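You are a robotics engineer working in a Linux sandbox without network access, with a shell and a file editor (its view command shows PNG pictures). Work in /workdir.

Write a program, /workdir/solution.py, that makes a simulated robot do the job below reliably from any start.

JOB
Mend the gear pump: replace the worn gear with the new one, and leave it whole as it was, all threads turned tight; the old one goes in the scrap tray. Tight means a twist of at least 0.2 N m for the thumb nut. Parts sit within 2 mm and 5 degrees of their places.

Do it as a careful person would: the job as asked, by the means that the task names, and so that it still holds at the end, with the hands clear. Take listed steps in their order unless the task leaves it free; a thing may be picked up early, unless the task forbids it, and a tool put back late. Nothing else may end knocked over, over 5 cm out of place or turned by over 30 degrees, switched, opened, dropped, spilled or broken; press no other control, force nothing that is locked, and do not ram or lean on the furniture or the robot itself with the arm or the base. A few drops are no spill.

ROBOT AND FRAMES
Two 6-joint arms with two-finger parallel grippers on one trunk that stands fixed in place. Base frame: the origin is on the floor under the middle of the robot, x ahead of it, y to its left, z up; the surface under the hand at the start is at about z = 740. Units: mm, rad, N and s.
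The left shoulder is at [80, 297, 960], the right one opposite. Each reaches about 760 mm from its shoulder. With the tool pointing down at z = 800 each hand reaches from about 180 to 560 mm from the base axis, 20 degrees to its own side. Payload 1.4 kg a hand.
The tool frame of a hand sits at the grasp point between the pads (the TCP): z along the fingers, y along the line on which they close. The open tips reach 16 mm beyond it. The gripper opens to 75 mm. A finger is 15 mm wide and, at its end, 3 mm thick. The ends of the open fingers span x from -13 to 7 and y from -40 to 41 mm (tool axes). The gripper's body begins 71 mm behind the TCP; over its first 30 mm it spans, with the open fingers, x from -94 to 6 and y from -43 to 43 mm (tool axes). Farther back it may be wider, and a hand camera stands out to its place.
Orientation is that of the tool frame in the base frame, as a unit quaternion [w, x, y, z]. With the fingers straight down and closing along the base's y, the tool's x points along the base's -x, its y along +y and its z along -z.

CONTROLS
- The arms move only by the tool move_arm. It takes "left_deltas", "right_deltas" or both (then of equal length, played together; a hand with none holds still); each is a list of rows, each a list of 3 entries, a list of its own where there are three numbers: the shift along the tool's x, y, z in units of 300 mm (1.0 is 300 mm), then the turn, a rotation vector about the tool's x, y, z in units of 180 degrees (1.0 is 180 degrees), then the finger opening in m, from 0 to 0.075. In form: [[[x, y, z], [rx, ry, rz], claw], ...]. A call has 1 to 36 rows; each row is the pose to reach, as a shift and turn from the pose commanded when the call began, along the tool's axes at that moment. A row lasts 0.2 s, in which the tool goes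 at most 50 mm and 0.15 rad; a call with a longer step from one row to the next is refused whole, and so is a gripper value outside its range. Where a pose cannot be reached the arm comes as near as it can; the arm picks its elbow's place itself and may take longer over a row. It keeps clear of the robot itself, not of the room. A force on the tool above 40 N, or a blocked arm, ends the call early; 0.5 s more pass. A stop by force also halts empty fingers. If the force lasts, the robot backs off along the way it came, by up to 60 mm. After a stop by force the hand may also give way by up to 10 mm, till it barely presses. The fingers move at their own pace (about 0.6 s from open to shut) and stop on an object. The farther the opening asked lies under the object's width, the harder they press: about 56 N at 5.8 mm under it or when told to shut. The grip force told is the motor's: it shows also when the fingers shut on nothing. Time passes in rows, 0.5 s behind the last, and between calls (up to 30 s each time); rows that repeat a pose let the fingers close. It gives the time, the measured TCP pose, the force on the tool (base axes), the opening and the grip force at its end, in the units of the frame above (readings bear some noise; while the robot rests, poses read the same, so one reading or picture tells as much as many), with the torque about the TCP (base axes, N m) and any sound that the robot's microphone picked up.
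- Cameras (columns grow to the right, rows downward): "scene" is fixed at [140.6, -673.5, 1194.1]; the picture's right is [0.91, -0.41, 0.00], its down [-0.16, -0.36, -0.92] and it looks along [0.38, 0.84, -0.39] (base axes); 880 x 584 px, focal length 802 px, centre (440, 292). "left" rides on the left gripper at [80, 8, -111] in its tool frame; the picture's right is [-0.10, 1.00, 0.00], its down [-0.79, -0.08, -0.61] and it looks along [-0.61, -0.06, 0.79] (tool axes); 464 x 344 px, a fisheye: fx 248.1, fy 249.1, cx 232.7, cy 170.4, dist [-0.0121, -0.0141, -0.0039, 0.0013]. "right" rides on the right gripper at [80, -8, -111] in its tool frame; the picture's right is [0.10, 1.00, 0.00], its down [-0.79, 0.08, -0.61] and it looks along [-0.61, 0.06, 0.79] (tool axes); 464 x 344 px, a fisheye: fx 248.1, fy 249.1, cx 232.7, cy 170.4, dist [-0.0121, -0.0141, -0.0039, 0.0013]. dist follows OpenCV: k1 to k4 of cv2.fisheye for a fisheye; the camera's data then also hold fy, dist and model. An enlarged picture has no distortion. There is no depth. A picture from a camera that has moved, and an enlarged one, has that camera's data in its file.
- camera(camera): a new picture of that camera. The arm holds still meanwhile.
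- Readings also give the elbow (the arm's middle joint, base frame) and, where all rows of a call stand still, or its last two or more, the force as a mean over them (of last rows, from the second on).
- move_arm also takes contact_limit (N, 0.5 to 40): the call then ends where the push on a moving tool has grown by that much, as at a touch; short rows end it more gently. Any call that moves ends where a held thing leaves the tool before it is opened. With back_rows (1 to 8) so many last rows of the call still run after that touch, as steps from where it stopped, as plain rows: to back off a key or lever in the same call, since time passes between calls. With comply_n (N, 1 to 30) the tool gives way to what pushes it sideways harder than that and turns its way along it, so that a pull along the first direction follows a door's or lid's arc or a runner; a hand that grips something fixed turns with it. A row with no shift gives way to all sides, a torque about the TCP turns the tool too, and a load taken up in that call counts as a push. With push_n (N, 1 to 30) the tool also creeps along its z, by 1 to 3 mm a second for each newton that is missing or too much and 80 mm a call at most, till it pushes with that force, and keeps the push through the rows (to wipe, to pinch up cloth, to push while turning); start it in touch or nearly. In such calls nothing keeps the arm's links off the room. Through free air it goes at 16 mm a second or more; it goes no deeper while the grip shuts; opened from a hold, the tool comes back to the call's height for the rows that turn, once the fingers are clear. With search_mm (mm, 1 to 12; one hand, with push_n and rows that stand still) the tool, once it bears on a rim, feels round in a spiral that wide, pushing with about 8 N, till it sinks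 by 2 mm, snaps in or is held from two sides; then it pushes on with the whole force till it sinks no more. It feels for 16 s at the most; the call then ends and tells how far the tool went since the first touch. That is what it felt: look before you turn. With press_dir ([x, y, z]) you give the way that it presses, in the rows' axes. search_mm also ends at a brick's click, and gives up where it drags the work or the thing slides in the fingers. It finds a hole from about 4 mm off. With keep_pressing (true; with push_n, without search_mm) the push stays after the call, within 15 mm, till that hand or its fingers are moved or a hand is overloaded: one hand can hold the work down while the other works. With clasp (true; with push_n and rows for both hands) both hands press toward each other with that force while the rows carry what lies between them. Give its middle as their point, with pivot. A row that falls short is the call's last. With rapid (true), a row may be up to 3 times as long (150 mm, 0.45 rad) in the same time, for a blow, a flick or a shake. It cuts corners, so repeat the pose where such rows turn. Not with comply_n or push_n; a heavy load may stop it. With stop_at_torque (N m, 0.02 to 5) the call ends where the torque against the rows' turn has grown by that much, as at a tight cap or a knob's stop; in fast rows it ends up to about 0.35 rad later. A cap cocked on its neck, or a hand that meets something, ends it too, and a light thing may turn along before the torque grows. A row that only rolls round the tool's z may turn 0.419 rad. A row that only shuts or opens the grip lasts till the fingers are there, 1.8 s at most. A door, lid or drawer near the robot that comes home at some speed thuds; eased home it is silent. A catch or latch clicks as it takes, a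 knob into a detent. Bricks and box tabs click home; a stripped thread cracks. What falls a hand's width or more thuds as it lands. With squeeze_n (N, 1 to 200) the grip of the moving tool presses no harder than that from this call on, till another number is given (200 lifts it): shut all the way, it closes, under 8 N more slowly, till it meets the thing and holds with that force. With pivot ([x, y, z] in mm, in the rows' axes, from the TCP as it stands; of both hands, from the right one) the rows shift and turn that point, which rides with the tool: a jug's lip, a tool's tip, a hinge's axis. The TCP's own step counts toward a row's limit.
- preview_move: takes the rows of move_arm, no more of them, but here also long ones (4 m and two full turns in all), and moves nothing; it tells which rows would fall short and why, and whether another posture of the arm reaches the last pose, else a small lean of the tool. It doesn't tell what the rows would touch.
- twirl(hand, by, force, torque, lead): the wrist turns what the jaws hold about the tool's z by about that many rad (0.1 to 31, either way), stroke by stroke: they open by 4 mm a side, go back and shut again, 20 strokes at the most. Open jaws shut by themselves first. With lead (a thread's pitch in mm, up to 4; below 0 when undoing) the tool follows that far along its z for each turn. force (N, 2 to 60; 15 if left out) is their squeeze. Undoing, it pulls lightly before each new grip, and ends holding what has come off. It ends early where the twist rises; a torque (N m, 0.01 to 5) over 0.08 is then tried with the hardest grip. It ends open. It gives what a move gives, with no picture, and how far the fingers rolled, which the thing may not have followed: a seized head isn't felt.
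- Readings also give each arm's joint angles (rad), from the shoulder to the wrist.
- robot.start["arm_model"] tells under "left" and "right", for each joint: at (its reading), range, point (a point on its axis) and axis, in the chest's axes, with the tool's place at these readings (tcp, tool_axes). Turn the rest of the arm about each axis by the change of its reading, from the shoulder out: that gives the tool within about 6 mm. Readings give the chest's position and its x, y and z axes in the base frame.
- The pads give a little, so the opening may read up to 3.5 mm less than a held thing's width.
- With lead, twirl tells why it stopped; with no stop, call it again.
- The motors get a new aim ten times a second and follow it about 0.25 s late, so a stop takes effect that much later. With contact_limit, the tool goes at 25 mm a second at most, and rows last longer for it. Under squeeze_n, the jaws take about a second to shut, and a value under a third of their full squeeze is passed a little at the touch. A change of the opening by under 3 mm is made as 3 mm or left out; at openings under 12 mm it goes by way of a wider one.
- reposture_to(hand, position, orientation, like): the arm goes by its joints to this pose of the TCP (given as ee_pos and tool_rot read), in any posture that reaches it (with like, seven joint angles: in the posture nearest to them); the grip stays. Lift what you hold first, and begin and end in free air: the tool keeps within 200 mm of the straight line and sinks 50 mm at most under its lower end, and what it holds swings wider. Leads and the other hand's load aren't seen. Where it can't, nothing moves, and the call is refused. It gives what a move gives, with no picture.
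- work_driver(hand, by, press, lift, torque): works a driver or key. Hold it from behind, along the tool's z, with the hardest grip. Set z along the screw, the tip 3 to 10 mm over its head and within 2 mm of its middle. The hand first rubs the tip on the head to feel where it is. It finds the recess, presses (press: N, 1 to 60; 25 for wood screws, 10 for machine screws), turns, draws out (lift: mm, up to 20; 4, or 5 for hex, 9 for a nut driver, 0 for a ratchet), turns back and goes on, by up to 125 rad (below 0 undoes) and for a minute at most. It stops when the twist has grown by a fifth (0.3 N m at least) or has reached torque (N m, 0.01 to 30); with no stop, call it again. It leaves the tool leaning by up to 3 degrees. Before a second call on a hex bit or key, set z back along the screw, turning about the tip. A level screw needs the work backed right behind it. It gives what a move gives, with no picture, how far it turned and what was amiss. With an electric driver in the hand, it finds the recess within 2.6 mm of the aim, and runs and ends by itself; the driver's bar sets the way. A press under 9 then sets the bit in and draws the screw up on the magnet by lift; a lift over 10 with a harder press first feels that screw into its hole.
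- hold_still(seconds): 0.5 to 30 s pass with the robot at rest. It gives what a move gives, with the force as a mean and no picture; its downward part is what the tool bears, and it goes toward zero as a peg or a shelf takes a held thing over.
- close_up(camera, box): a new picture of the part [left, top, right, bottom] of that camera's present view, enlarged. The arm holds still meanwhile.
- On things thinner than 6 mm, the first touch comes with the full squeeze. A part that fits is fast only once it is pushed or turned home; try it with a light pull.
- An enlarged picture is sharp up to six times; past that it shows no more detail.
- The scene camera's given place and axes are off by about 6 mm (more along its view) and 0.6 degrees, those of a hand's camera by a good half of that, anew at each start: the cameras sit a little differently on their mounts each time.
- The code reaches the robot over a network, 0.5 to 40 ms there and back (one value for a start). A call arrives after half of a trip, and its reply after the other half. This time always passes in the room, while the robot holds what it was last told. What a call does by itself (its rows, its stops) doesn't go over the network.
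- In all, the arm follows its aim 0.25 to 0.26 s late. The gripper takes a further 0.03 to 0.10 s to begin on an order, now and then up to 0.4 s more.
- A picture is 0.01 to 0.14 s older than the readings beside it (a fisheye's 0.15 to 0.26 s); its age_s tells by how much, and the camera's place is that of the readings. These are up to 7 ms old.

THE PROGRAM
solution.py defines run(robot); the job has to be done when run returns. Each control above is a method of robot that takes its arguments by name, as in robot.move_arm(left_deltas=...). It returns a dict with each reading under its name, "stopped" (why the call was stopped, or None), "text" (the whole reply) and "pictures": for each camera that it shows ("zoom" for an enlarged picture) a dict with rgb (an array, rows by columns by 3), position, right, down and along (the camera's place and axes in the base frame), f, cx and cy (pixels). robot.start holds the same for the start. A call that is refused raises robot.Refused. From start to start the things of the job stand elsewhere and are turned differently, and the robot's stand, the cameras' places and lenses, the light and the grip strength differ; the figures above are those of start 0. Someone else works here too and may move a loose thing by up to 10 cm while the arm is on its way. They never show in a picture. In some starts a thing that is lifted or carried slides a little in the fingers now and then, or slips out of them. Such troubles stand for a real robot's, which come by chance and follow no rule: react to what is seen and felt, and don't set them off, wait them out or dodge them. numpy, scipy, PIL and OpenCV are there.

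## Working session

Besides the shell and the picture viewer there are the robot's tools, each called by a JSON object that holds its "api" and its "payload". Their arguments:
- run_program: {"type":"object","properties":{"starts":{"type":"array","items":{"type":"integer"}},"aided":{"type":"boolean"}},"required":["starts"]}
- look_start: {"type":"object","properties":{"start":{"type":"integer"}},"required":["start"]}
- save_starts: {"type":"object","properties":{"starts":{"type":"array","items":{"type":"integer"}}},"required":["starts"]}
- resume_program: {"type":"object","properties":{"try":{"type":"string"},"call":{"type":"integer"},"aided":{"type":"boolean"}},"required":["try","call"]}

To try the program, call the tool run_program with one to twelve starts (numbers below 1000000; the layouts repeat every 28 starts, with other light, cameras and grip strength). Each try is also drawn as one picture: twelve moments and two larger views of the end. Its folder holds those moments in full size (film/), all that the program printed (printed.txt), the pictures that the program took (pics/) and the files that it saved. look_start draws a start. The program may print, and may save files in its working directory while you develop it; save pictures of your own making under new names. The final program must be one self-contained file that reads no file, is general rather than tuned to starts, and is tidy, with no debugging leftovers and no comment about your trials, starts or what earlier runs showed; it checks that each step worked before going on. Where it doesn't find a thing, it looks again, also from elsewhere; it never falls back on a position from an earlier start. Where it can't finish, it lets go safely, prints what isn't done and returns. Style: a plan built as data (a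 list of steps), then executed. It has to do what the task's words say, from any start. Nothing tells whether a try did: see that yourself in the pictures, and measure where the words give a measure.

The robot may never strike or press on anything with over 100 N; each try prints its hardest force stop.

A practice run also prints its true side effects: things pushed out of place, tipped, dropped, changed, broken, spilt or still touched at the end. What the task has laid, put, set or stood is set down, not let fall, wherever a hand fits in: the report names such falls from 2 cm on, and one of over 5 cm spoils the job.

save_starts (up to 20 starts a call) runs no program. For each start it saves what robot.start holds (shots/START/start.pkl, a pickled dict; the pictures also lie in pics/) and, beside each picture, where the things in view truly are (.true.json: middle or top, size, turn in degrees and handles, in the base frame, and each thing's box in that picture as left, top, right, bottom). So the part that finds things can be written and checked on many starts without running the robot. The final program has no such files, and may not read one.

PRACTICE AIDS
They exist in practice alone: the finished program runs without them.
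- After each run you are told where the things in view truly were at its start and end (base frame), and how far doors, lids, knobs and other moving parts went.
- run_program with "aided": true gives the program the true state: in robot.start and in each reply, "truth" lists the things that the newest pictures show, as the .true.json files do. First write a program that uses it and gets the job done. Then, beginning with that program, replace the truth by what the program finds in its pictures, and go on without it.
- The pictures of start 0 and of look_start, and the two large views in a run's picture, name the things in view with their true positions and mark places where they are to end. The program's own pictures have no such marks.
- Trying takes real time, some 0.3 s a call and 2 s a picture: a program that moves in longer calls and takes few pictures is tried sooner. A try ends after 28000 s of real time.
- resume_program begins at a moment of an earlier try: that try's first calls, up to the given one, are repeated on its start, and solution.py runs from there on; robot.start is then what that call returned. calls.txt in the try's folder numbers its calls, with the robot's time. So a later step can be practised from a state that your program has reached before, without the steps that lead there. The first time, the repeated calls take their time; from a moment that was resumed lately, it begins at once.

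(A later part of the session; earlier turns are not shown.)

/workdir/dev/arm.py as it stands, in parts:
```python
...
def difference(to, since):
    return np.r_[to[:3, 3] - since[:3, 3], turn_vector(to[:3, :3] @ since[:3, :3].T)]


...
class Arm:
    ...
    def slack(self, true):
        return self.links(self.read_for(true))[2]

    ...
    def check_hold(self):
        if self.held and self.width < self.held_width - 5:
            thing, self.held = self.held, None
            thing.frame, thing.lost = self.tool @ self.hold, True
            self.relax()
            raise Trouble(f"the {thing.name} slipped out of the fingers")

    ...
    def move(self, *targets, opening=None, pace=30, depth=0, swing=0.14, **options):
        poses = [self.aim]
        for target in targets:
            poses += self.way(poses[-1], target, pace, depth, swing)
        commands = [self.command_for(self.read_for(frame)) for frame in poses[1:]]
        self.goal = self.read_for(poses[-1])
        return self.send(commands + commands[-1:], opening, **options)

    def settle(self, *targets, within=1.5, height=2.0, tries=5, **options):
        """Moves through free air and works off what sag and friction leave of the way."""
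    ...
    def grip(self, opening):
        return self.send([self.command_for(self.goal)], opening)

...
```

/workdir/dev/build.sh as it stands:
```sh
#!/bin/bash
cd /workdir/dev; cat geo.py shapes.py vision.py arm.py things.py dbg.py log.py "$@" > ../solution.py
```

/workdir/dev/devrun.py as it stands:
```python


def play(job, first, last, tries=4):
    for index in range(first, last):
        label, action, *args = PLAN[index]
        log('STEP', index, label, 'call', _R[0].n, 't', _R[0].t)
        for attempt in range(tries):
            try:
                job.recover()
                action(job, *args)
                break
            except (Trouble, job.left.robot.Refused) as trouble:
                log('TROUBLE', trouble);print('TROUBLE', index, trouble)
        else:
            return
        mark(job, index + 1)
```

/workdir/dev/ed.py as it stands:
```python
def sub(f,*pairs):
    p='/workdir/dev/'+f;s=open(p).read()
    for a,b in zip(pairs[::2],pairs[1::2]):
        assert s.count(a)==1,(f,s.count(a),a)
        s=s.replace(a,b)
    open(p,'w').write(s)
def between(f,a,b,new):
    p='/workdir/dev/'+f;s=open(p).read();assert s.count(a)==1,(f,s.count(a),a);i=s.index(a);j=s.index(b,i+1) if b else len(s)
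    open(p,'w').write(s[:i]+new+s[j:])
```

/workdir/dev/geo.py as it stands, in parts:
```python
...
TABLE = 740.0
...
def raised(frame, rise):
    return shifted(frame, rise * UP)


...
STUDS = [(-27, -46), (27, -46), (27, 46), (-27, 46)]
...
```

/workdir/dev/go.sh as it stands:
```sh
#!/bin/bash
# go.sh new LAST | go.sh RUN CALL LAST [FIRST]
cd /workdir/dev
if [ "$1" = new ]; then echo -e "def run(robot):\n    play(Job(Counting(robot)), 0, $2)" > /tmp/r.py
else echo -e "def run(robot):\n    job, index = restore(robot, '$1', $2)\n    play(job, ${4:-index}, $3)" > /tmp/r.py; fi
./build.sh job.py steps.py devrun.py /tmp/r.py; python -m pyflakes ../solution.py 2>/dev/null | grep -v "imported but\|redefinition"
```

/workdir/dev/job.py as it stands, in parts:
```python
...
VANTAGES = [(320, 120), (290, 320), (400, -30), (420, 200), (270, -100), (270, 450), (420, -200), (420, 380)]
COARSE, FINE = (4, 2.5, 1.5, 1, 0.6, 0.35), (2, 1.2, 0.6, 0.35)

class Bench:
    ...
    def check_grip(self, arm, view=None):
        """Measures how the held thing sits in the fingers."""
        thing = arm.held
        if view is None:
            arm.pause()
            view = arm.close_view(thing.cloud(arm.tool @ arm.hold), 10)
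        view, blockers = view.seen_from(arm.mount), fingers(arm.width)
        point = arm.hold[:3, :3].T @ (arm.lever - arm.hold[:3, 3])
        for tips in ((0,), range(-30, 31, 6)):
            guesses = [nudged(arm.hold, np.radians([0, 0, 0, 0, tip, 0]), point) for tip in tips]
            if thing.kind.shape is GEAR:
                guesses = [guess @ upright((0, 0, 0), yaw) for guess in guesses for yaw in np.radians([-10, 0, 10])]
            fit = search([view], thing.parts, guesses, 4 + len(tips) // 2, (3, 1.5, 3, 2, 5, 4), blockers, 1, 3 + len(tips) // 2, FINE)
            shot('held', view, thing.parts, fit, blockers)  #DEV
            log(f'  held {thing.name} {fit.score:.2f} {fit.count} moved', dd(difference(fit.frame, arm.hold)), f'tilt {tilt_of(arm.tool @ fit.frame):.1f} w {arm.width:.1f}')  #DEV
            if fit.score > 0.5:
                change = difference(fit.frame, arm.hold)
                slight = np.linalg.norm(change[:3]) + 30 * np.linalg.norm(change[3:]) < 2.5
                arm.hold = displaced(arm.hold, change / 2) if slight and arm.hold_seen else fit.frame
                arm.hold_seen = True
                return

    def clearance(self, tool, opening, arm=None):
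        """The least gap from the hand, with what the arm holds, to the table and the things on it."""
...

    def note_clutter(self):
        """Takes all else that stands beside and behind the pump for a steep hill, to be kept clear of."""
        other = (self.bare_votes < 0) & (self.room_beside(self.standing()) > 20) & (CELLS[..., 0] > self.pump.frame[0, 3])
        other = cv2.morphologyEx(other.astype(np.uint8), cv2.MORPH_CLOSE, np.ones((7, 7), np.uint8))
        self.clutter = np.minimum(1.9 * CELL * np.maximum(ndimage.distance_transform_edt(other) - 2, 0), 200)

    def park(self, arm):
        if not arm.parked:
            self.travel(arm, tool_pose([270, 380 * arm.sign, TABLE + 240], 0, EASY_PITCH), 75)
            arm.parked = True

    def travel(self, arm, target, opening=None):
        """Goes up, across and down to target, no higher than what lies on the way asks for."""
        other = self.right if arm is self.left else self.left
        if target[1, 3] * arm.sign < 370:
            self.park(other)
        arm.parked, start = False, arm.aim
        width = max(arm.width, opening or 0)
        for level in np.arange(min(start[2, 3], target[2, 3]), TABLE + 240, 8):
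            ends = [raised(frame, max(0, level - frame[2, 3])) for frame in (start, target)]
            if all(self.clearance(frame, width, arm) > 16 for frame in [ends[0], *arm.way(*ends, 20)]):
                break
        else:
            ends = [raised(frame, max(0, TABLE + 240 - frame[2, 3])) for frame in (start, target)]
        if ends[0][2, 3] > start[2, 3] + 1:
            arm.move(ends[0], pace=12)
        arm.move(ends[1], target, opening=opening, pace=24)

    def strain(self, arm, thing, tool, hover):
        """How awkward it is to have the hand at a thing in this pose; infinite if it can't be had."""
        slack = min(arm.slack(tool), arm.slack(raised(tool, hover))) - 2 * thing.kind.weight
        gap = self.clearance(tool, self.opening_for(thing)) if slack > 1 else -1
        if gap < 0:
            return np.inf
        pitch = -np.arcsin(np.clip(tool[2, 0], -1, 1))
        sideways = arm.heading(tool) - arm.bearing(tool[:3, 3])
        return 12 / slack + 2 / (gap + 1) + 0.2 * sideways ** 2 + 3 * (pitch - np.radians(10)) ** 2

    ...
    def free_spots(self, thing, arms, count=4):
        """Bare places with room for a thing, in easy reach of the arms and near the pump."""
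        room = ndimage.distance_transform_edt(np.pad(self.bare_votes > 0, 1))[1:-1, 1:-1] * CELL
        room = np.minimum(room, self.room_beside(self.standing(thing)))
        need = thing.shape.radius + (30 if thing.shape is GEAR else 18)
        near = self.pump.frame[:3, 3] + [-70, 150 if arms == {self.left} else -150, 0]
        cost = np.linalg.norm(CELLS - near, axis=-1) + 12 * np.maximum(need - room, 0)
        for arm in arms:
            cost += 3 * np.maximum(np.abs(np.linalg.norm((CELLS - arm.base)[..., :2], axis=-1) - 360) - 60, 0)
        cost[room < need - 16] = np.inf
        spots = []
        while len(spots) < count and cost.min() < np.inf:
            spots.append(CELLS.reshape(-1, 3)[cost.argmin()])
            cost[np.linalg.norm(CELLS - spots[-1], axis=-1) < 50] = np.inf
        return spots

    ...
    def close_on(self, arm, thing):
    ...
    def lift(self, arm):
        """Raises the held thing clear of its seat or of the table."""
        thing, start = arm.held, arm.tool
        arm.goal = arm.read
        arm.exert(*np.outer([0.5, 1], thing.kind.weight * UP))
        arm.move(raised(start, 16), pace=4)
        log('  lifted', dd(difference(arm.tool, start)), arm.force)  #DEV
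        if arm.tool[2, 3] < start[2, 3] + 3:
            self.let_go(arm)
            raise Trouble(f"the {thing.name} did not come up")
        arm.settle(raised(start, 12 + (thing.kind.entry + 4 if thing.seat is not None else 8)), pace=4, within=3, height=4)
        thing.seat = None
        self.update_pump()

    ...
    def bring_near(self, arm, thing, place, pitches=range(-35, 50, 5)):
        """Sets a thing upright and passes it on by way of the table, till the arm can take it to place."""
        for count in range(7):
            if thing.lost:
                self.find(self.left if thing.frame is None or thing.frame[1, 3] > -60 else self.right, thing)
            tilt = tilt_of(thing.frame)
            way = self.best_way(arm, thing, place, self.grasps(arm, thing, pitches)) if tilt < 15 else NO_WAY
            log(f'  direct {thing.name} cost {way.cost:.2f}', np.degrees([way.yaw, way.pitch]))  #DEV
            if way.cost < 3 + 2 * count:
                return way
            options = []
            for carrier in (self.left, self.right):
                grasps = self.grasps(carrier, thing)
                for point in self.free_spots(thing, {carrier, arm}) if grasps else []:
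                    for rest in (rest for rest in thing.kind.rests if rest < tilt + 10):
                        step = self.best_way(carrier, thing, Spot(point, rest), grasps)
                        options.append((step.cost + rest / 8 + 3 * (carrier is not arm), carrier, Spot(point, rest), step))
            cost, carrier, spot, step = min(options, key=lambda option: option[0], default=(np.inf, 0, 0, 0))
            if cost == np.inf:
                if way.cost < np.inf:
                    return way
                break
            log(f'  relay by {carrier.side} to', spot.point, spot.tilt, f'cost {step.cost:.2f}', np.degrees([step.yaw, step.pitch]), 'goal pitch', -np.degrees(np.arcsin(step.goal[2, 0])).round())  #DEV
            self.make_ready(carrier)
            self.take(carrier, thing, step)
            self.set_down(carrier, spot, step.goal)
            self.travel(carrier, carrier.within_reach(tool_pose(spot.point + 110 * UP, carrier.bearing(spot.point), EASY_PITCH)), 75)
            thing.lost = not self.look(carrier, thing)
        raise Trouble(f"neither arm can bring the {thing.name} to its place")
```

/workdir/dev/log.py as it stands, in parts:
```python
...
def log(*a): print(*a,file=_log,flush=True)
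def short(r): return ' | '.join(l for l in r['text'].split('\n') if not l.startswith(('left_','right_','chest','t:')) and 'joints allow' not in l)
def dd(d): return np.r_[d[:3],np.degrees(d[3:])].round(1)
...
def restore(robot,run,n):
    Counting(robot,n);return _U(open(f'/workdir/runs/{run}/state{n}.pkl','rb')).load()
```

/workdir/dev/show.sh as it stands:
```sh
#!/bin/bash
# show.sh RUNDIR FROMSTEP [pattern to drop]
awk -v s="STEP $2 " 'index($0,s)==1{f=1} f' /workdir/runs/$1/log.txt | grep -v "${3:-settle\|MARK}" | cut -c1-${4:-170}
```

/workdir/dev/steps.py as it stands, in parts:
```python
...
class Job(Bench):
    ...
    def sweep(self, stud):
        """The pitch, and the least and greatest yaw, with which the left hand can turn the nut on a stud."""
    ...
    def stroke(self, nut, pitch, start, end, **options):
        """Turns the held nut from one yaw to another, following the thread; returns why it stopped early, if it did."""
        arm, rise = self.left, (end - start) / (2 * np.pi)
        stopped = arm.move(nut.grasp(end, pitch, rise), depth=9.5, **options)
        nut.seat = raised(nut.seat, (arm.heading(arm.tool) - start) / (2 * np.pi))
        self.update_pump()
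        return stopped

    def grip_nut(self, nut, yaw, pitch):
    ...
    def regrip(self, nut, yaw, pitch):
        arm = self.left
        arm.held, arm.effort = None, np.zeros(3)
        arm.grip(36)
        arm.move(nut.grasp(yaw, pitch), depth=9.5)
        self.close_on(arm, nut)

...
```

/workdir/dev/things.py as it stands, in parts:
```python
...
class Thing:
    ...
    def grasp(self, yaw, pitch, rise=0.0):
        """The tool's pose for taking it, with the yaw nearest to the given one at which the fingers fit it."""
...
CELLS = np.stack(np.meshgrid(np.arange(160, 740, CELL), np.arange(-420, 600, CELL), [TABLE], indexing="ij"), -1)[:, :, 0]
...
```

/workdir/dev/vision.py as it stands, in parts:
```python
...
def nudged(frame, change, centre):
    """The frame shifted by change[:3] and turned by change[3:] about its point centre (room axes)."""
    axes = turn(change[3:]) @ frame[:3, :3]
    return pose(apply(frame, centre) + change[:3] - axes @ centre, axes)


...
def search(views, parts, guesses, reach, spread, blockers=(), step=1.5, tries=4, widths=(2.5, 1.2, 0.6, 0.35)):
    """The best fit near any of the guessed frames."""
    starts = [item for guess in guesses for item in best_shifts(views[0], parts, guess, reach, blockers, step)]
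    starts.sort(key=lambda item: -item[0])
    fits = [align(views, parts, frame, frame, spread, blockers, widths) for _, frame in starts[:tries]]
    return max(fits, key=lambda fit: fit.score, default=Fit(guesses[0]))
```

```bash
cd /workdir/dev; cat > stats.py <<'EOF'
import sys,glob,re
for d in sorted(glob.glob(f'/workdir/runs/{sys.argv[1]}_*'),key=lambda s:int(s.split('start')[-1])):
    out=[];step=None;C={}
    for l in open(d+'/log.txt'):
        if l.startswith('STEP'): step=int(l.split()[1]);continue
        k=None
        if 'sight FAILED' in l: k='sightfail'
        elif 'settle' in l and 'False' in l: k='unsettled'
        elif 'out of reach' in l: k='reach'
        elif 'look' in l and 'False' in l and step>2: k='lookfail'
        elif 'slide stalls 8' in l: k='stall8'
        elif 'relay' in l: k='relay'
        elif l.startswith('TROUBLE'): k='T:'+l[8:50].strip()
        elif 'left the tool' in l: k='slip'
        elif 'pull rose' in l and float(l.split()[-1])>2: k='pull'+l.split()[-1]
        elif '  held' in l and float(re.search(r' (\d\.\d\d) ',l).group(1))<0.52: k='heldfail'
        elif 'torque grew' in l: k='tq'
        if k: C.setdefault(k,[]).append(step)
    if C.get('tq')==[16,17,18,19]: del C['tq']
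    print(d.split('/')[-1], '; '.join(f'{k} '+','.join(f'{s}'+(f'x{v.count(s)}' if v.count(s)>1 else '') for s in sorted(set(v))) for k,v in C.items()))
EOF
python stats.py 023; ./show.sh 023_start1 11 "MARK\|settle" 170 | awk '/STEP 12/{exit} {print}'; grep -n "down \|STEP" ../runs/023_start24/log.txt | head -30
```

```text
023_start1 lookfail 12x2; T:the worn gear was not seen where it had be 12; relay 12; unsettled 13x2,21; stall8 17
023_start2 relay 3,19; reach 6,17; slip 8,19; T:the cover slipped out of the fingers 8; unsettled 14,15x2,17x2; T:the thumb nut slipped out of the fingers 19
023_start3 stall8 13; unsettled 17,18
023_start10 relay 3x4; unsettled 5,9,16; T:the wear plate did not come up 9
023_start11 relay 3; unsettled 13,15x2,19
023_start18 relay 3x4; unsettled 6,13x2,16x3,18,19,21,22
023_start24 relay 3; unsettled 9,13,14,15,16; lookfail 17x2; T:the thumb nut was not seen where it had be 17
023_start25 relay 3,17x15; T:the fingers missed the thumb nut 5; unsettled 9,13,14,15,17; tq 16; slip 17x2; T:the thumb nut slipped out of the fingers 17x2; T:neither arm can bring the thumb nut to its 17x2
STEP 11 take out the worn gear call 347 t 795.5
  way 0.9423175845470824 [-15.01  15.  ] [404. -52. 740.]
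  sight 0.56 993 corr [0.4 1.9 0.7 0.  0.3 0.1]
  sight 0.56 982 corr [-0.3  0.3  0.2  0.   0.2  0. ]
  closed on worn gear w 11.0 F [ 0.4 -0.1  1. ] [-0.01 -0.04 -0.02]
  lifted [ 0.5 -0.6 13.3  0.   0.1 -0.2] [ 9.5 -0.9 -3.2]
  held worn gear 0.67 203 moved [-0.8  0.  -1.   0.1 -1.1 -0.1] tilt 1.4 w 11.0
  down [ 1.  -2.   3.3 -0.3 -0.2 -0.1] [-0.4 -0.6  3. ]
1:STEP 0 get the hands ready call 0 t 0
5:STEP 1 find the pump call 6 t 8.0
14:STEP 2 find the new gear, the tray and free places call 25 t 34.0
19:STEP 3 stand the new gear up within reach call 40 t 51.5
32:  down [-0.7 -0.7  1.4 -0.   0.  -0. ] [-1.6 -0.1  3.6]
36:STEP 4 take off thumb nut 1 call 69 t 85.4
64:  down [ 0.3 -1.8  0.  -0.  -0.1 -0.2] [ 0.3 -0.1  1.9]
66:STEP 5 take off thumb nut 2 call 127 t 249.7
96:  down [-0.3 -0.6 -1.1  0.3  0.  -0. ] [0.6 1.1 1.3]
98:STEP 6 take off thumb nut 3 call 187 t 415.9
126:  down [ 0.3 -0.8 -1.2  0.2 -0.  -0.2] [-0.5  0.5  0.5]
128:STEP 7 take off thumb nut 4 call 245 t 581.3
156:  down [-1.3 -0.9 -0.7 -0.   0.   0.1] [ 1.  -0.9  2. ]
158:STEP 8 take off the cover call 303 t 745.2
170:  down [-0.2 -0.7 -0.5 -0.1 -0.   0. ] [ 0.1 -0.6  2.4]
172:STEP 9 take off the wear plate call 328 t 776.4
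184:  down [-0.5 -0.   0.1  0.   0.   0.2] [ 0.6 -0.6  2.9]
186:STEP 10 tell the worn gear from the sound one call 357 t 812.0
191:STEP 11 take out the worn gear call 361 t 817.7
203:  down [-1.4 -1.7  2.4 -0.   0.3 -0. ] [-6.6  5.3  1.5]
205:STEP 12 put the worn gear in the scrap tray call 385 t 844.3
222:  down [ 0.2  0.5 -2.8 -0.1 -0.1  0.3] [-7.9 -1.2  1.9]
225:STEP 13 fit the new gear call 432 t 897.1
268:STEP 14 put the wear plate back call 500 t 981.0
309:STEP 15 put the cover back call 562 t 1061.1
343:STEP 16 screw on thumb nut 1 call 612 t 1113.5
387:STEP 17 screw on thumb nut 3 call 689 t 1313.7
436:STEP 18 screw on thumb nut 2 call 774 t 1512.5
481:STEP 19 screw on thumb nut 4 call 855 t 1712.9
525:STEP 20 tighten thumb nut 1 call 935 t 1916.1
```

```bash
cd /workdir/dev; cat mont.py; ls ../runs/023_start1/pics | grep -v json | sed -n '38,56p' | tr '\n' ' '; grep -n "camera\|close_up" ../runs/023_start1/calls.txt | awk '$1+0>355 && $1+0<410' | head -20
```

```text
import sys
from PIL import Image, ImageDraw
def mont(files,out,cols=2,w=700):
    ims=[Image.open(f).convert('RGB') for f in files]
    h=int(w*max(i.size[1]/i.size[0] for i in ims))
    M=Image.new('RGB',(w*min(cols,len(ims)),h*((len(ims)+cols-1)//cols)))
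    for k,(f,i) in enumerate(zip(files,ims)):
        i=i.resize((w,int(w*i.size[1]/i.size[0])),Image.LANCZOS);ImageDraw.Draw(i).text((4,4),'/'.join(f.split('/')[-3:]),fill='yellow');M.paste(i,((k%cols)*w,(k//cols)*h))
    M.save(out)
if __name__=='__main__': mont(sys.argv[3:],'/tmp/m.png',int(sys.argv[1]),int(sys.argv[2]))
345_zoom.png 360_zoom.png 371_zoom.png 374_zoom.png 386_zoom.png 396_zoom.png 400_zoom.png 403_zoom.png 419_zoom.png 430_right.png 431_zoom.png 433_zoom.png 437_zoom.png 440_zoom.png 443_zoom.png 444_zoom.png 447_right.png 448_zoom.png 451_zoom.png 369:369 819.5 s close_up
380:380 836.3 s camera
381:381 836.4 s close_up
383:383 837.9 s close_up
386:386 840.7 s close_up
389:389 844.1 s close_up
392:392 848.5 s close_up
393:393 848.5 s close_up
396:396 853.6 s camera
397:397 853.7 s close_up
400:400 863.0 s close_up
404:404 866.2 s close_up
```

```bash
cd /workdir/runs/023_start1; ls pics | grep -v json | grep "right\|left" | tr '\n' ' '; ls film; python ../../dev/mont.py 2 640 pics/430_right.png pics/447_right.png pics/443_zoom.png pics/444_zoom.png
```

```text
000_left.png 000_right.png 011_left.png 036_left.png 044_left.png 049_left.png 052_left.png 430_right.png 447_right.png 00_0s.png
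01_51s.png
02_106s.png
03_172s.png
04_284s.png
05_461s.png
06_718s.png
07_884s.png
08_1091s.png
09_1344s.png
10_1656s.png
11_1992s.png
```

View /tmp/m.png

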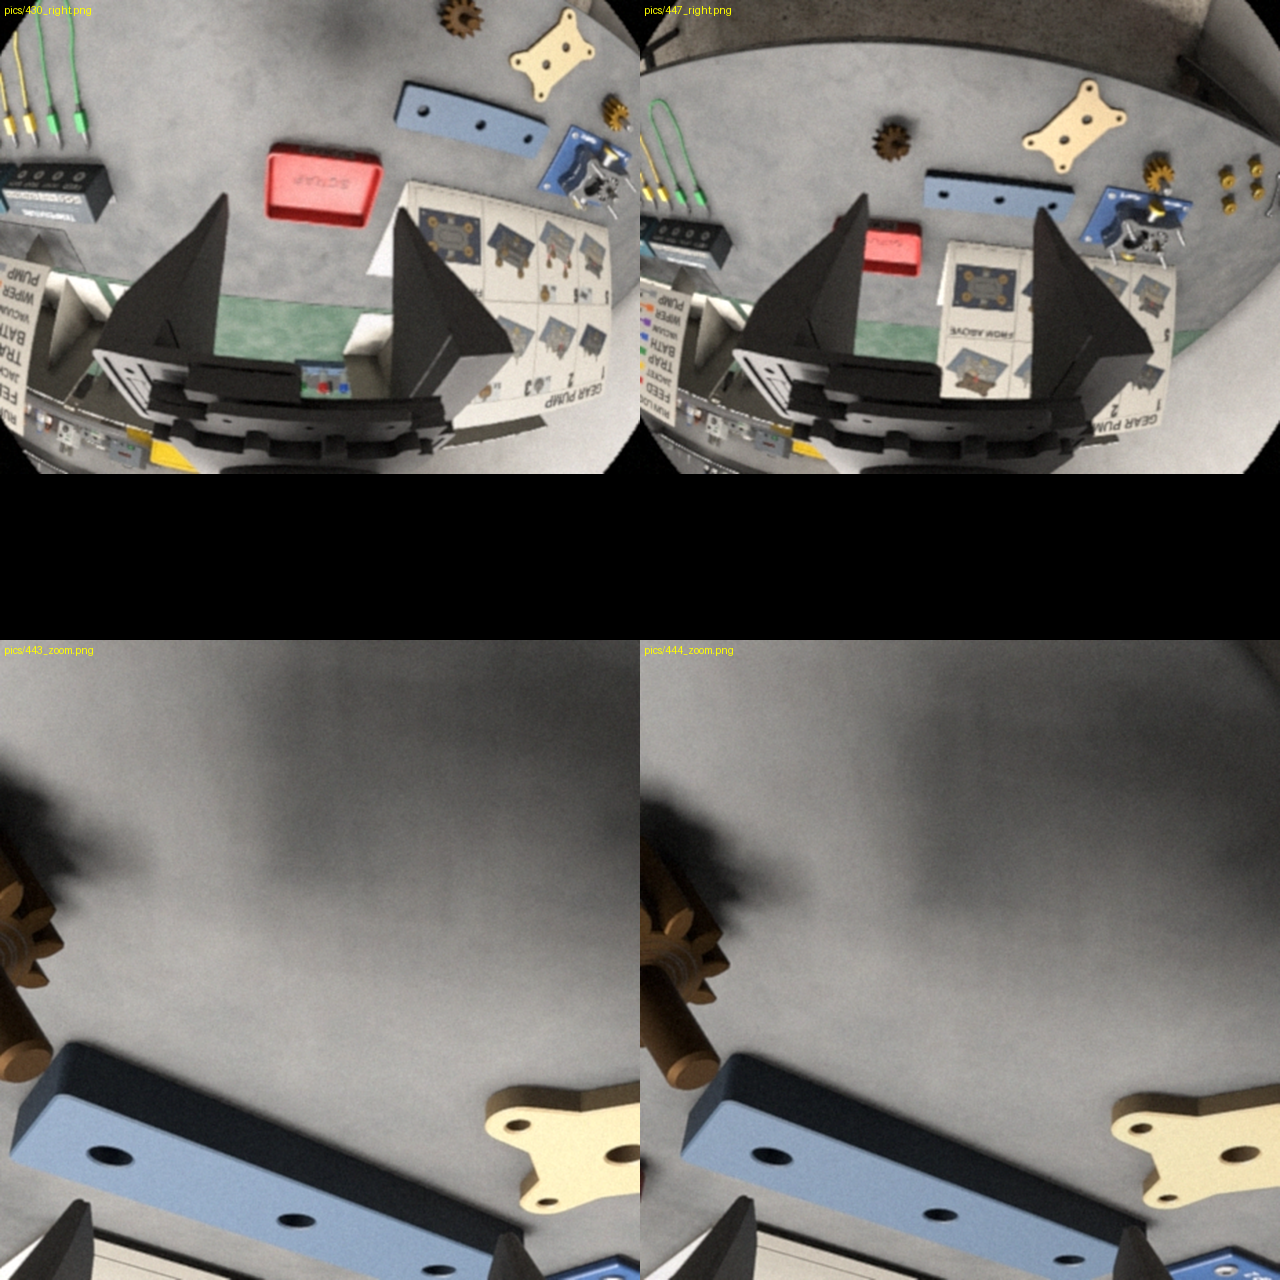

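```bash
cd /workdir/dev; cat > /tmp/r.py <<'EOF'
def run(robot):
    job, index = restore(robot, '023_start25', 138)
    arm, nut = job.left, job.nuts[1]
    pitch, low, high = job.sweep(STUDS[1])
    log('sweep', np.degrees([pitch, low, high]), [round(arm.slack(nut.grasp(y, pitch)), 1) for y in np.linspace(low, high, 9)])
    def show(tag): log(tag, dd(difference(arm.tool, arm.aim)), np.round(_R[0].last['left_joint angles'], 2) if 'left_joint angles' in _R[0].last else list(_R[0].last), arm.width, short(_R[0].last))
    job.grip_nut(nut, low, pitch); show('gripped')
    for k in range(3):
        job.stroke(nut, pitch, low, high); show('stroke')
        arm.held = None
        arm.grip(36); show('open')
        arm.move(nut.grasp(low, pitch), depth=9.5); show('back')
        _R[0].camera(camera='left')
        arm.grip(0); show('closed')
EOF
./build.sh job.py steps.py devrun.py /tmp/r.py; sed -n 139,156p ../runs/023_start25/calls.txt | tr '\n' ';'
```

```text
139 276.1 s move_arm;140 279.7 s move_arm;141 280.8 s hold_still;142 280.8 s close_up;143 281.9 s move_arm;144 283.3 s move_arm;145 284.0 s move_arm;146 284.8 s move_arm;147 285.5 s move_arm;148 286.4 s move_arm;149 287.4 s move_arm;150 292.1 s move_arm;151 293.1 s move_arm;152 297.9 s move_arm;153 299.0 s move_arm;154 300.1 s move_arm;155 301.4 s move_arm;156 302.6 s move_arm;
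```

{"api": "resume_program", "payload": {"try": "023_start25", "call": 138}}

```text
start 25: the program ran to its end; ended at 320 s after 23 calls; force stops 0; side effects: gp nut3 is still touched; picture: runs/024_start25/film.png
truly, at the start (base frame, mm): new gear middle [597.0, -161.0, 768.0], turned -21.0 degrees; beige wear plate middle [488.0, 130.0, 786.0], turned -90.0 degrees; pump cover middle [488.0, 130.0, 801.0], turned -90.0 degrees; thumb nut middle [461.0, 176.0, 810.0], turned -90.0 degrees; thumb nut middle [515.0, 176.0, 810.0], turned -90.0 degrees; thumb nut middle [461.0, 84.0, 810.0], turned -90.0 degrees; thumb nut middle [515.0, 84.0, 810.0], turned -90.0 degrees; scrap top [576.0, -47.0, 744.0], turned -88.0 degrees; gear holder middle [468.0, -90.0, 749.0], turned -90.0 degrees; scrap tray middle [576.0, -47.0, 754.0], turned -88.0 degrees
truly, at the end (base frame, mm): new gear middle [359.0, -14.0, 768.0], turned 9.0 degrees; beige wear plate middle [488.0, 130.0, 786.0], turned -90.0 degrees; pump cover middle [488.0, 130.0, 801.0], turned -90.0 degrees; thumb nut middle [461.0, 176.0, 810.0], turned -90.0 degrees; thumb nut middle [515.0, 176.0, 810.0], turned -90.0 degrees; thumb nut middle [417.0, 280.0, 752.0], turned -98.0 degrees; thumb nut middle [515.0, 84.0, 811.0], turned 26.0 degrees; scrap top [576.0, -47.0, 744.0], turned -88.0 degrees; scrap tray middle [576.0, -47.0, 754.0], turned -88.0 degrees; gear holder middle [468.0, -90.0, 749.0], turned -90.0 degrees; leaflet middle [747.0, -15.0, 873.0], turned -89.0 degrees; green lead middle [408.0, -588.0, 743.0]; green plug middle [527.0, -562.0, 747.0], turned -90.0 degrees; green plug middle [527.0, -614.0, 747.0], turned -90.0 degrees; yellow plug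 middle [524.0, -666.0, 747.0], turned -90.0 degrees
```

```bash
cd /workdir/dev; cut -c1-220 ../runs/024_start25/log.txt
```

```text
sweep [  30.  -104.4   55.6] [np.float64(15.2), np.float64(46.8), np.float64(72.7), np.float64(89.3), np.float64(95.1), np.float64(89.7), np.float64(73.3), np.float64(47.7), np.float64(16.2)]
  sight 0.58 995 corr [-2.4 -0.2 -1.7  0.1  0.3 -0.5]
    settle 0 True [-0.  -1.3 -1.9 -0.3  0.1  0.2] trim [ 1.  -0.9 -1.5  0.1 -0.1 -0.2]
    settle 1 True [-0.4 -0.7  1.2 -0.2  0.2  0.1] trim [-0.2 -1.2 -1.7 -0.1  0.2 -0.1]
  closed on thumb nut w 24.3 F [-1.   0.6 -0.6] [-0.03 -0.06 -0.01]
gripped [ 0.   1.1 -2.7  0.2 -0.1 -0.2] [ 0.32  1.14  0.    0.71  1.32  1.02 -1.44] 24.3 
stroke [-2.4  0.6 -1.9  0.   0.6 -0.5] [0.52 1.12 0.   0.74 1.31 2.05 1.51] 24.3 
open [-2.2  0.6 -2.4  0.1  0.4 -0.5] [0.52 1.12 0.   0.74 1.3  2.06 1.52] 36.5 
back [-1.5 -1.2  1.1  0.5  0.4  0.1] [ 0.33  1.14  0.    0.68  1.35  1.02 -1.43] 36.5 
closed [-0.2 -1.9  1.2  0.3  0.2  0.1] [ 0.33  1.15  0.    0.67  1.35  1.02 -1.43] 24.7 
stroke [-0.4  3.9  1.5  0.7  0.3 -0.5] [0.51 1.13 0.   0.71 1.33 2.07 1.51] 24.5 
open [-0.1  3.  -0.3  0.5  0.2 -0.3] [0.51 1.13 0.   0.72 1.32 2.06 1.51] 35.5 
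back [-2.6 -0.6  0.6  0.5  0.4  0.1] [ 0.33  1.14  0.    0.69  1.34  1.02 -1.43] 35.5 
closed [-0.4 -1.4  0.7  0.  -0.1  0.2] [ 0.33  1.13  0.    0.7   1.33  1.02 -1.43] 24.9 
stroke [-0.5  3.3  1.1  0.6  0.3 -0.4] [0.51 1.13 0.   0.71 1.33 2.06 1.51] 24.9 
open [-0.2  2.8  1.3  0.4  0.1 -0.1] [0.51 1.13 0.   0.71 1.33 2.06 1.52] 35.9 
back [ 0.2 -2.3  5.4  0.1 -0.4  0.3] [ 0.33  1.13  0.    0.68  1.34  1.02 -1.43] 35.9 
closed [-0.6 -1.9  2.1  0.1 -0.1  0. ] [ 0.33  1.13  0.    0.69  1.34  1.02 -1.43] 24.5 
```

```bash
cd /workdir/runs; python - <<'EOF'
from PIL import Image, ImageDraw
import re
ims=[]
for s in (1,2,3,10,11,18,24,25):
    im=Image.open(f'023_start{s}/map.png').convert('RGB');im=im.resize((im.size[0]*2,im.size[1]*2),Image.NEAREST);d=ImageDraw.Draw(im)
    W,H=im.size
    for l in open(f'023_start{s}/log.txt'):
        m=re.search(r'look (.*) True .* at \[\s*(-?[\d.]+)\s+(-?[\d.]+)',l)
        if m:
            x,y=float(m[2]),float(m[3]);u,v=W-(y+420)/2,H-(x-160)/2
            r={'thumb nut':6,'cover':30,'wear plate':30,'pump':40,'gear holder':12,'scrap tray':30}.get(m[1],11)
            d.ellipse([u-r,v-r,u+r,v+r],outline={'pump':'blue','scrap tray':'magenta','gear holder':'cyan'}.get(m[1],'yellow'))
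    d.text((3,3),str(s),fill='white');ims.append(im)
M=Image.new('RGB',(W*2+10,H*4+30),'gray')
for k,i in enumerate(ims): M.paste(i,(k%2*(W+10),k//2*(H+10)))
M.save('/tmp/m.png');print(M.size)
EOF
```

```text
(1030, 1190)
```

View /tmp/m.png

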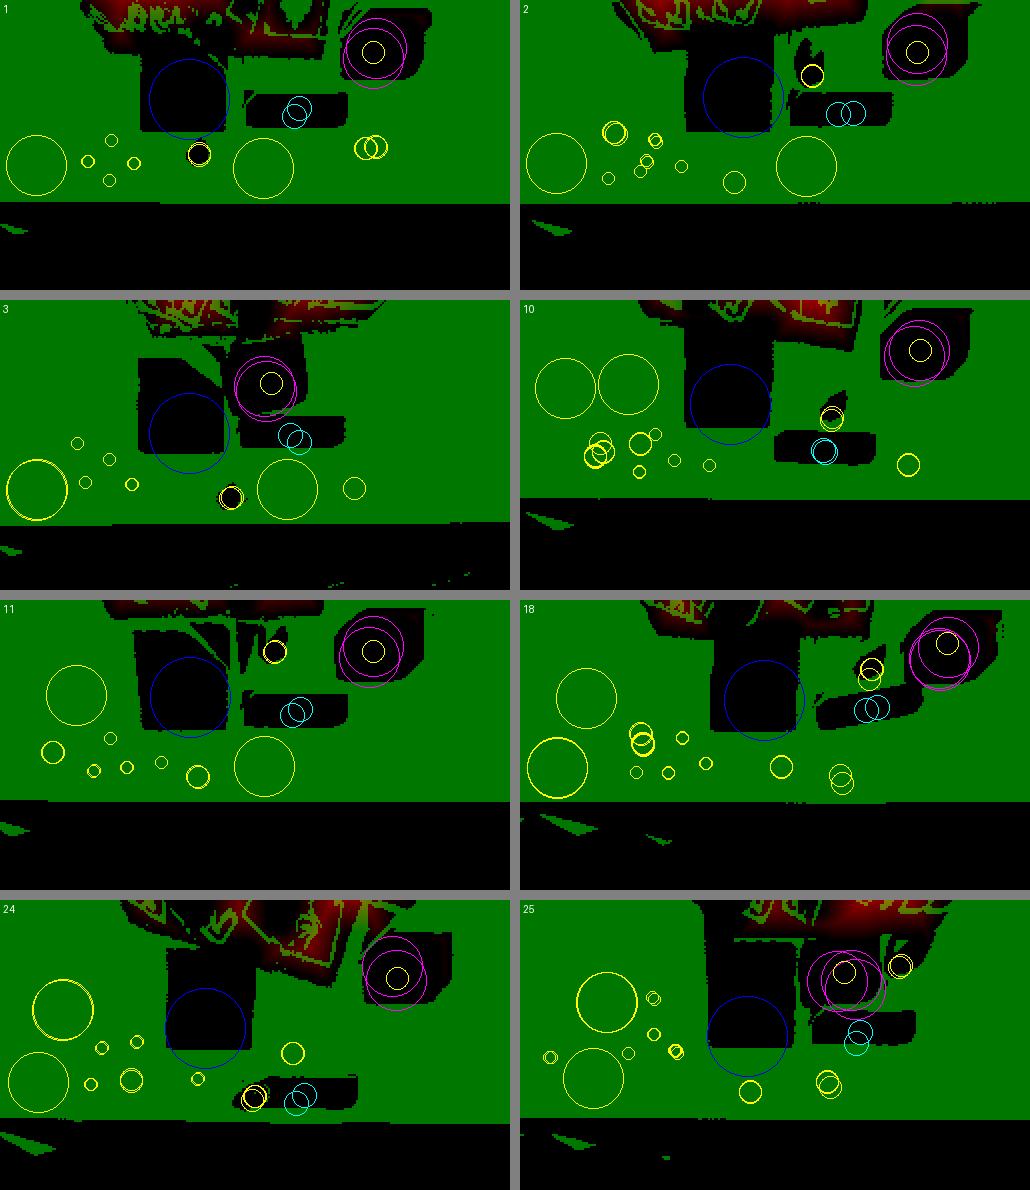

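```bash
cd /workdir/runs; python - <<'EOF'
import re,glob,numpy as np
for f in sorted(glob.glob('023_*/log.txt')):
    for l in open(f):
        if l.startswith('STEP'): st=l.split()[1]
        m=re.search(r'held (.*) (\d\.\d\d) \d+ moved \[(.*)\]',l)
        if m:
            v=np.array(m[3].split(),float)
            if np.linalg.norm(v[:3])>2.6 or np.linalg.norm(v[3:5])>4 or float(m[2])<0.55: print(f[4:-8],st,l.strip()[:110])
EOF
```

```text
start1 5 held thumb nut 0.77 113 moved [ 2.3 -0.  -1.5  0.1 -1.1 -0.1] tilt 1.2 w 24.2
start1 6 held thumb nut 0.78 119 moved [ 2.8  0.  -1.7  0.  -0.2  0.2] tilt 0.3 w 24.8
start1 7 held thumb nut 0.75 129 moved [ 2.6  0.1 -1.4 -0.2 -1.4  0.1] tilt 1.9 w 24.0
start1 12 held worn gear 0.63 232 moved [  3.3  -0.6  -0.6  -7.    1.4 -16.6] tilt 2.0 w 11.0
start10 6 held thumb nut 0.77 132 moved [ 2.4  0.2 -1.4 -0.1  0.6 -0.2] tilt 0.7 w 24.1
start10 7 held thumb nut 0.78 113 moved [ 2.3  0.5 -1.9 -0.6 -0.5  0.8] tilt 1.0 w 24.5
start11 6 held thumb nut 0.78 121 moved [ 3.2 -0.  -1.7  0.1  0.1  0. ] tilt 0.3 w 25.0
start11 7 held thumb nut 0.78 118 moved [ 2.5  0.1 -2.3 -0.1  0.1  0.3] tilt 0.5 w 24.3
start18 4 held thumb nut 0.81 119 moved [ 2.7  0.  -1.5  0.1  0.2  0.4] tilt 0.4 w 24.5
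start18 5 held thumb nut 0.79 138 moved [ 3.5  0.4 -2.  -0.4 -0.2  0.8] tilt 0.6 w 24.5
start18 7 held thumb nut 0.80 106 moved [ 2.7  0.  -1.9  0.2 -0.2 -0.6] tilt 0.4 w 24.8
start2 3 held new gear 0.73 238 moved [ 3.7 -0.1  2.3  1.7  1.7  2. ] tilt 1.7 w 11.0
start2 4 held thumb nut 0.78 118 moved [ 2.4  0.  -1.7  0.1 -0.7 -0.2] tilt 0.9 w 24.8
start2 5 held thumb nut 0.79 140 moved [ 4.2  0.2 -1.7 -0.3 -0.2  0.5] tilt 0.6 w 24.6
start2 6 held thumb nut 0.81 127 moved [ 3.9  0.  -2.2 -0.2 -0.1  0.1] tilt 0.6 w 24.0
start2 7 held thumb nut 0.78 119 moved [ 3.9  0.  -2.1  0.1  0.8  0.1] tilt 0.3 w 24.4
start2 13 held new gear 0.68 218 moved [ 1.4 -0.5  3.8  1.2 -1.1  0.8] tilt 1.0 w 11.0
start2 15 held cover 0.71 268 moved [-0.1 -0.8  2.8  0.3 -1.8 -0.4] tilt 1.7 w 25.8
start2 19 held thumb nut 0.78 124 moved [-0.2  0.   3.3 -0.  -3.1 -0. ] tilt 2.0 w 24.2
start24 4 held thumb nut 0.80 108 moved [ 2.4 -0.  -2.5  0.1  0.   0.1] tilt 0.2 w 24.8
start24 5 held thumb nut 0.79 108 moved [ 1.8  0.3 -2.  -0.5 -1.  -0. ] tilt 1.6 w 24.2
start24 6 held thumb nut 0.79 113 moved [ 2.4 -0.1 -1.8  0.5 -0.6 -0.1] tilt 0.8 w 24.7
start24 7 held thumb nut 0.79 110 moved [ 2.4  0.5 -1.6 -0.9  0.1  1.2] tilt 1.2 w 24.7
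start25 4 held thumb nut 0.81 107 moved [ 2.6 -0.3 -1.8  0.5  0.  -0.8] tilt 0.6 w 24.9
start25 5 held thumb nut 0.80 122 moved [ 3.4 -0.2 -0.9  0.1 -0.3 -0.4] tilt 0.4 w 24.1
start25 6 held thumb nut 0.78 112 moved [ 2.3  0.1 -1.3 -0.2  0.2  0.5] tilt 0.8 w 24.5
start25 7 held thumb nut 0.78 118 moved [ 3.1  0.3 -1.3 -0.6  0.2  0.7] tilt 0.8 w 24.9
start25 15 held cover 0.69 268 moved [ 0.3 -0.8  5.6  0.3 -1.6 -0.7] tilt 1.7 w 25.8
start3 5 held thumb nut 0.77 111 moved [ 2.5  0.  -1.4 -0.1  0.2  0.5] tilt 0.6 w 24.1
start3 6 held thumb nut 0.78 118 moved [ 2.8  0.2 -1.9 -0.3  0.2  0.9] tilt 0.5 w 24.8
start3 7 held thumb nut 0.79 117 moved [ 2.1 -0.1 -1.9  0.2 -0.4 -0. ] tilt 0.9 w 24.8
start3 8 held cover 0.73 253 moved [-0.7 -0.   4.4  0.9 -1.9 -0.2] tilt 2.7 w 25.8
start3 13 held new gear 0.71 209 moved [ 0.8 -0.1  2.5  0.2 -1.4  0.5] tilt 0.9 w 11.2
```

```bash
cd /workdir/dev; python - <<'EOF'
from ed import *
between('job.py','    def travel(self, arm, target, opening=None):','    def strain(','''    def travel(self, arm, target, opening=None):
        """Goes to target over what lies on the way; a held thing is carried no higher than it has to be."""
        other = self.right if arm is self.left else self.left
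        if target[1, 3] * arm.sign < 370:
            self.park(other)
        arm.parked, start = False, arm.aim
        width, gap = max(arm.width, opening or 0), 14 if arm.held else 24
        way = [start, *arm.way(start, target, 20)]
        heights = np.array([frame[2, 3] for frame in way])
        levels = np.full(len(way), heights.min()) if arm.held else heights.copy()
        for index, frame in enumerate(way):
            while levels[index] < TABLE + 240:
                lack = gap - self.clearance(raised(frame, levels[index] - heights[index]), width, arm)
                if lack <= 0:
                    break
                levels[index] += max(lack, 3)
        apart = np.abs(np.subtract.outer(range(len(way)), range(len(way))))
        levels[[0, -1]] = np.maximum(levels, heights)[[0, -1]]
        levels = (levels - (24 if arm.held else 6) * np.maximum(apart - 1, 0)).max(1)
        way = [raised(frame, rise) for frame, rise in zip(way, levels - heights)]
        if levels[0] > heights[0] + 1:
            arm.move(way[0], pace=12)
        arm.move(*way[1:], target, opening=opening, pace=32)

''')
sub('job.py','''        cost[room < need - 16] = np.inf
''','''        if thing.round:
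            cost += 1.5 * np.maximum(130 - self.room_to_roll(), 0)
        cost[room < need - 16] = np.inf
''','''    def note_clutter(self):''','''    def room_to_roll(self):
        """How far each cell lies from the table's front edge."""
        rows = np.mean(self.bare_votes > 0, 1)
        return CELLS[..., 0] - CELLS[np.argmax(rows > rows.max() / 2), 0, 0]

    def note_clutter(self):''',
'''        for tips in ((0,), range(-30, 31, 6)):
            guesses = [nudged(arm.hold, np.radians([0, 0, 0, 0, tip, 0]), point) for tip in tips]
''','''        for tips, slides in (((0,), (0, 4)), (range(-30, 31, 6), (0, 5, 10))):
            guesses = [nudged(arm.hold, np.r_[0, 0, slide, 0, np.radians(tip), 0], point) for tip in tips for slide in slides]
''',
'''                    for rest in (rest for rest in thing.kind.rests if rest < tilt + 10):
''','''                    for rest in (rest for rest in thing.kind.rests + (TIPPING,) * (tilt > 150) if rest < tilt + 10):
''','''COARSE, FINE =''','''TIPPING = 108
COARSE, FINE =''')
sub('steps.py','''        arm.move(nut.grasp(yaw, pitch), depth=9.5)
        self.close_on(arm, nut)''','''        arm.settle(nut.grasp(yaw, pitch), depth=9.5, within=3.5, height=2.5)
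        self.close_on(arm, nut)''')
sub('arm.py','''            thing, self.held = self.held, None
''','''            thing, self.held = self.held, None
            log('   SLIP', thing.name, 'at', (self.tool @ self.hold)[:3, 3], 'since', round(_R[0].t - getattr(self, 't0', 0), 1), 'from', thing.frame[:3, 3], 'call', _R[0].n)  #DEV
''')
sub('job.py','''        thing, start = arm.held, arm.tool
''','''        thing, start = arm.held, arm.tool
        arm.t0 = _R[0].t  #DEV
''')
EOF
grep -n "def run" -A3 go.sh | head; ./go.sh new 25
```

```text
4:if [ "$1" = new ]; then echo -e "def run(robot):\n    play(Job(Counting(robot)), 0, $2)" > /tmp/r.py
5:else echo -e "def run(robot):\n    job, index = restore(robot, '$1', $2)\n    play(job, ${4:-index}, $3)" > /tmp/r.py; fi
6-./build.sh job.py steps.py devrun.py /tmp/r.py; python -m pyflakes ../solution.py 2>/dev/null | grep -v "imported but\|redefinition"
```

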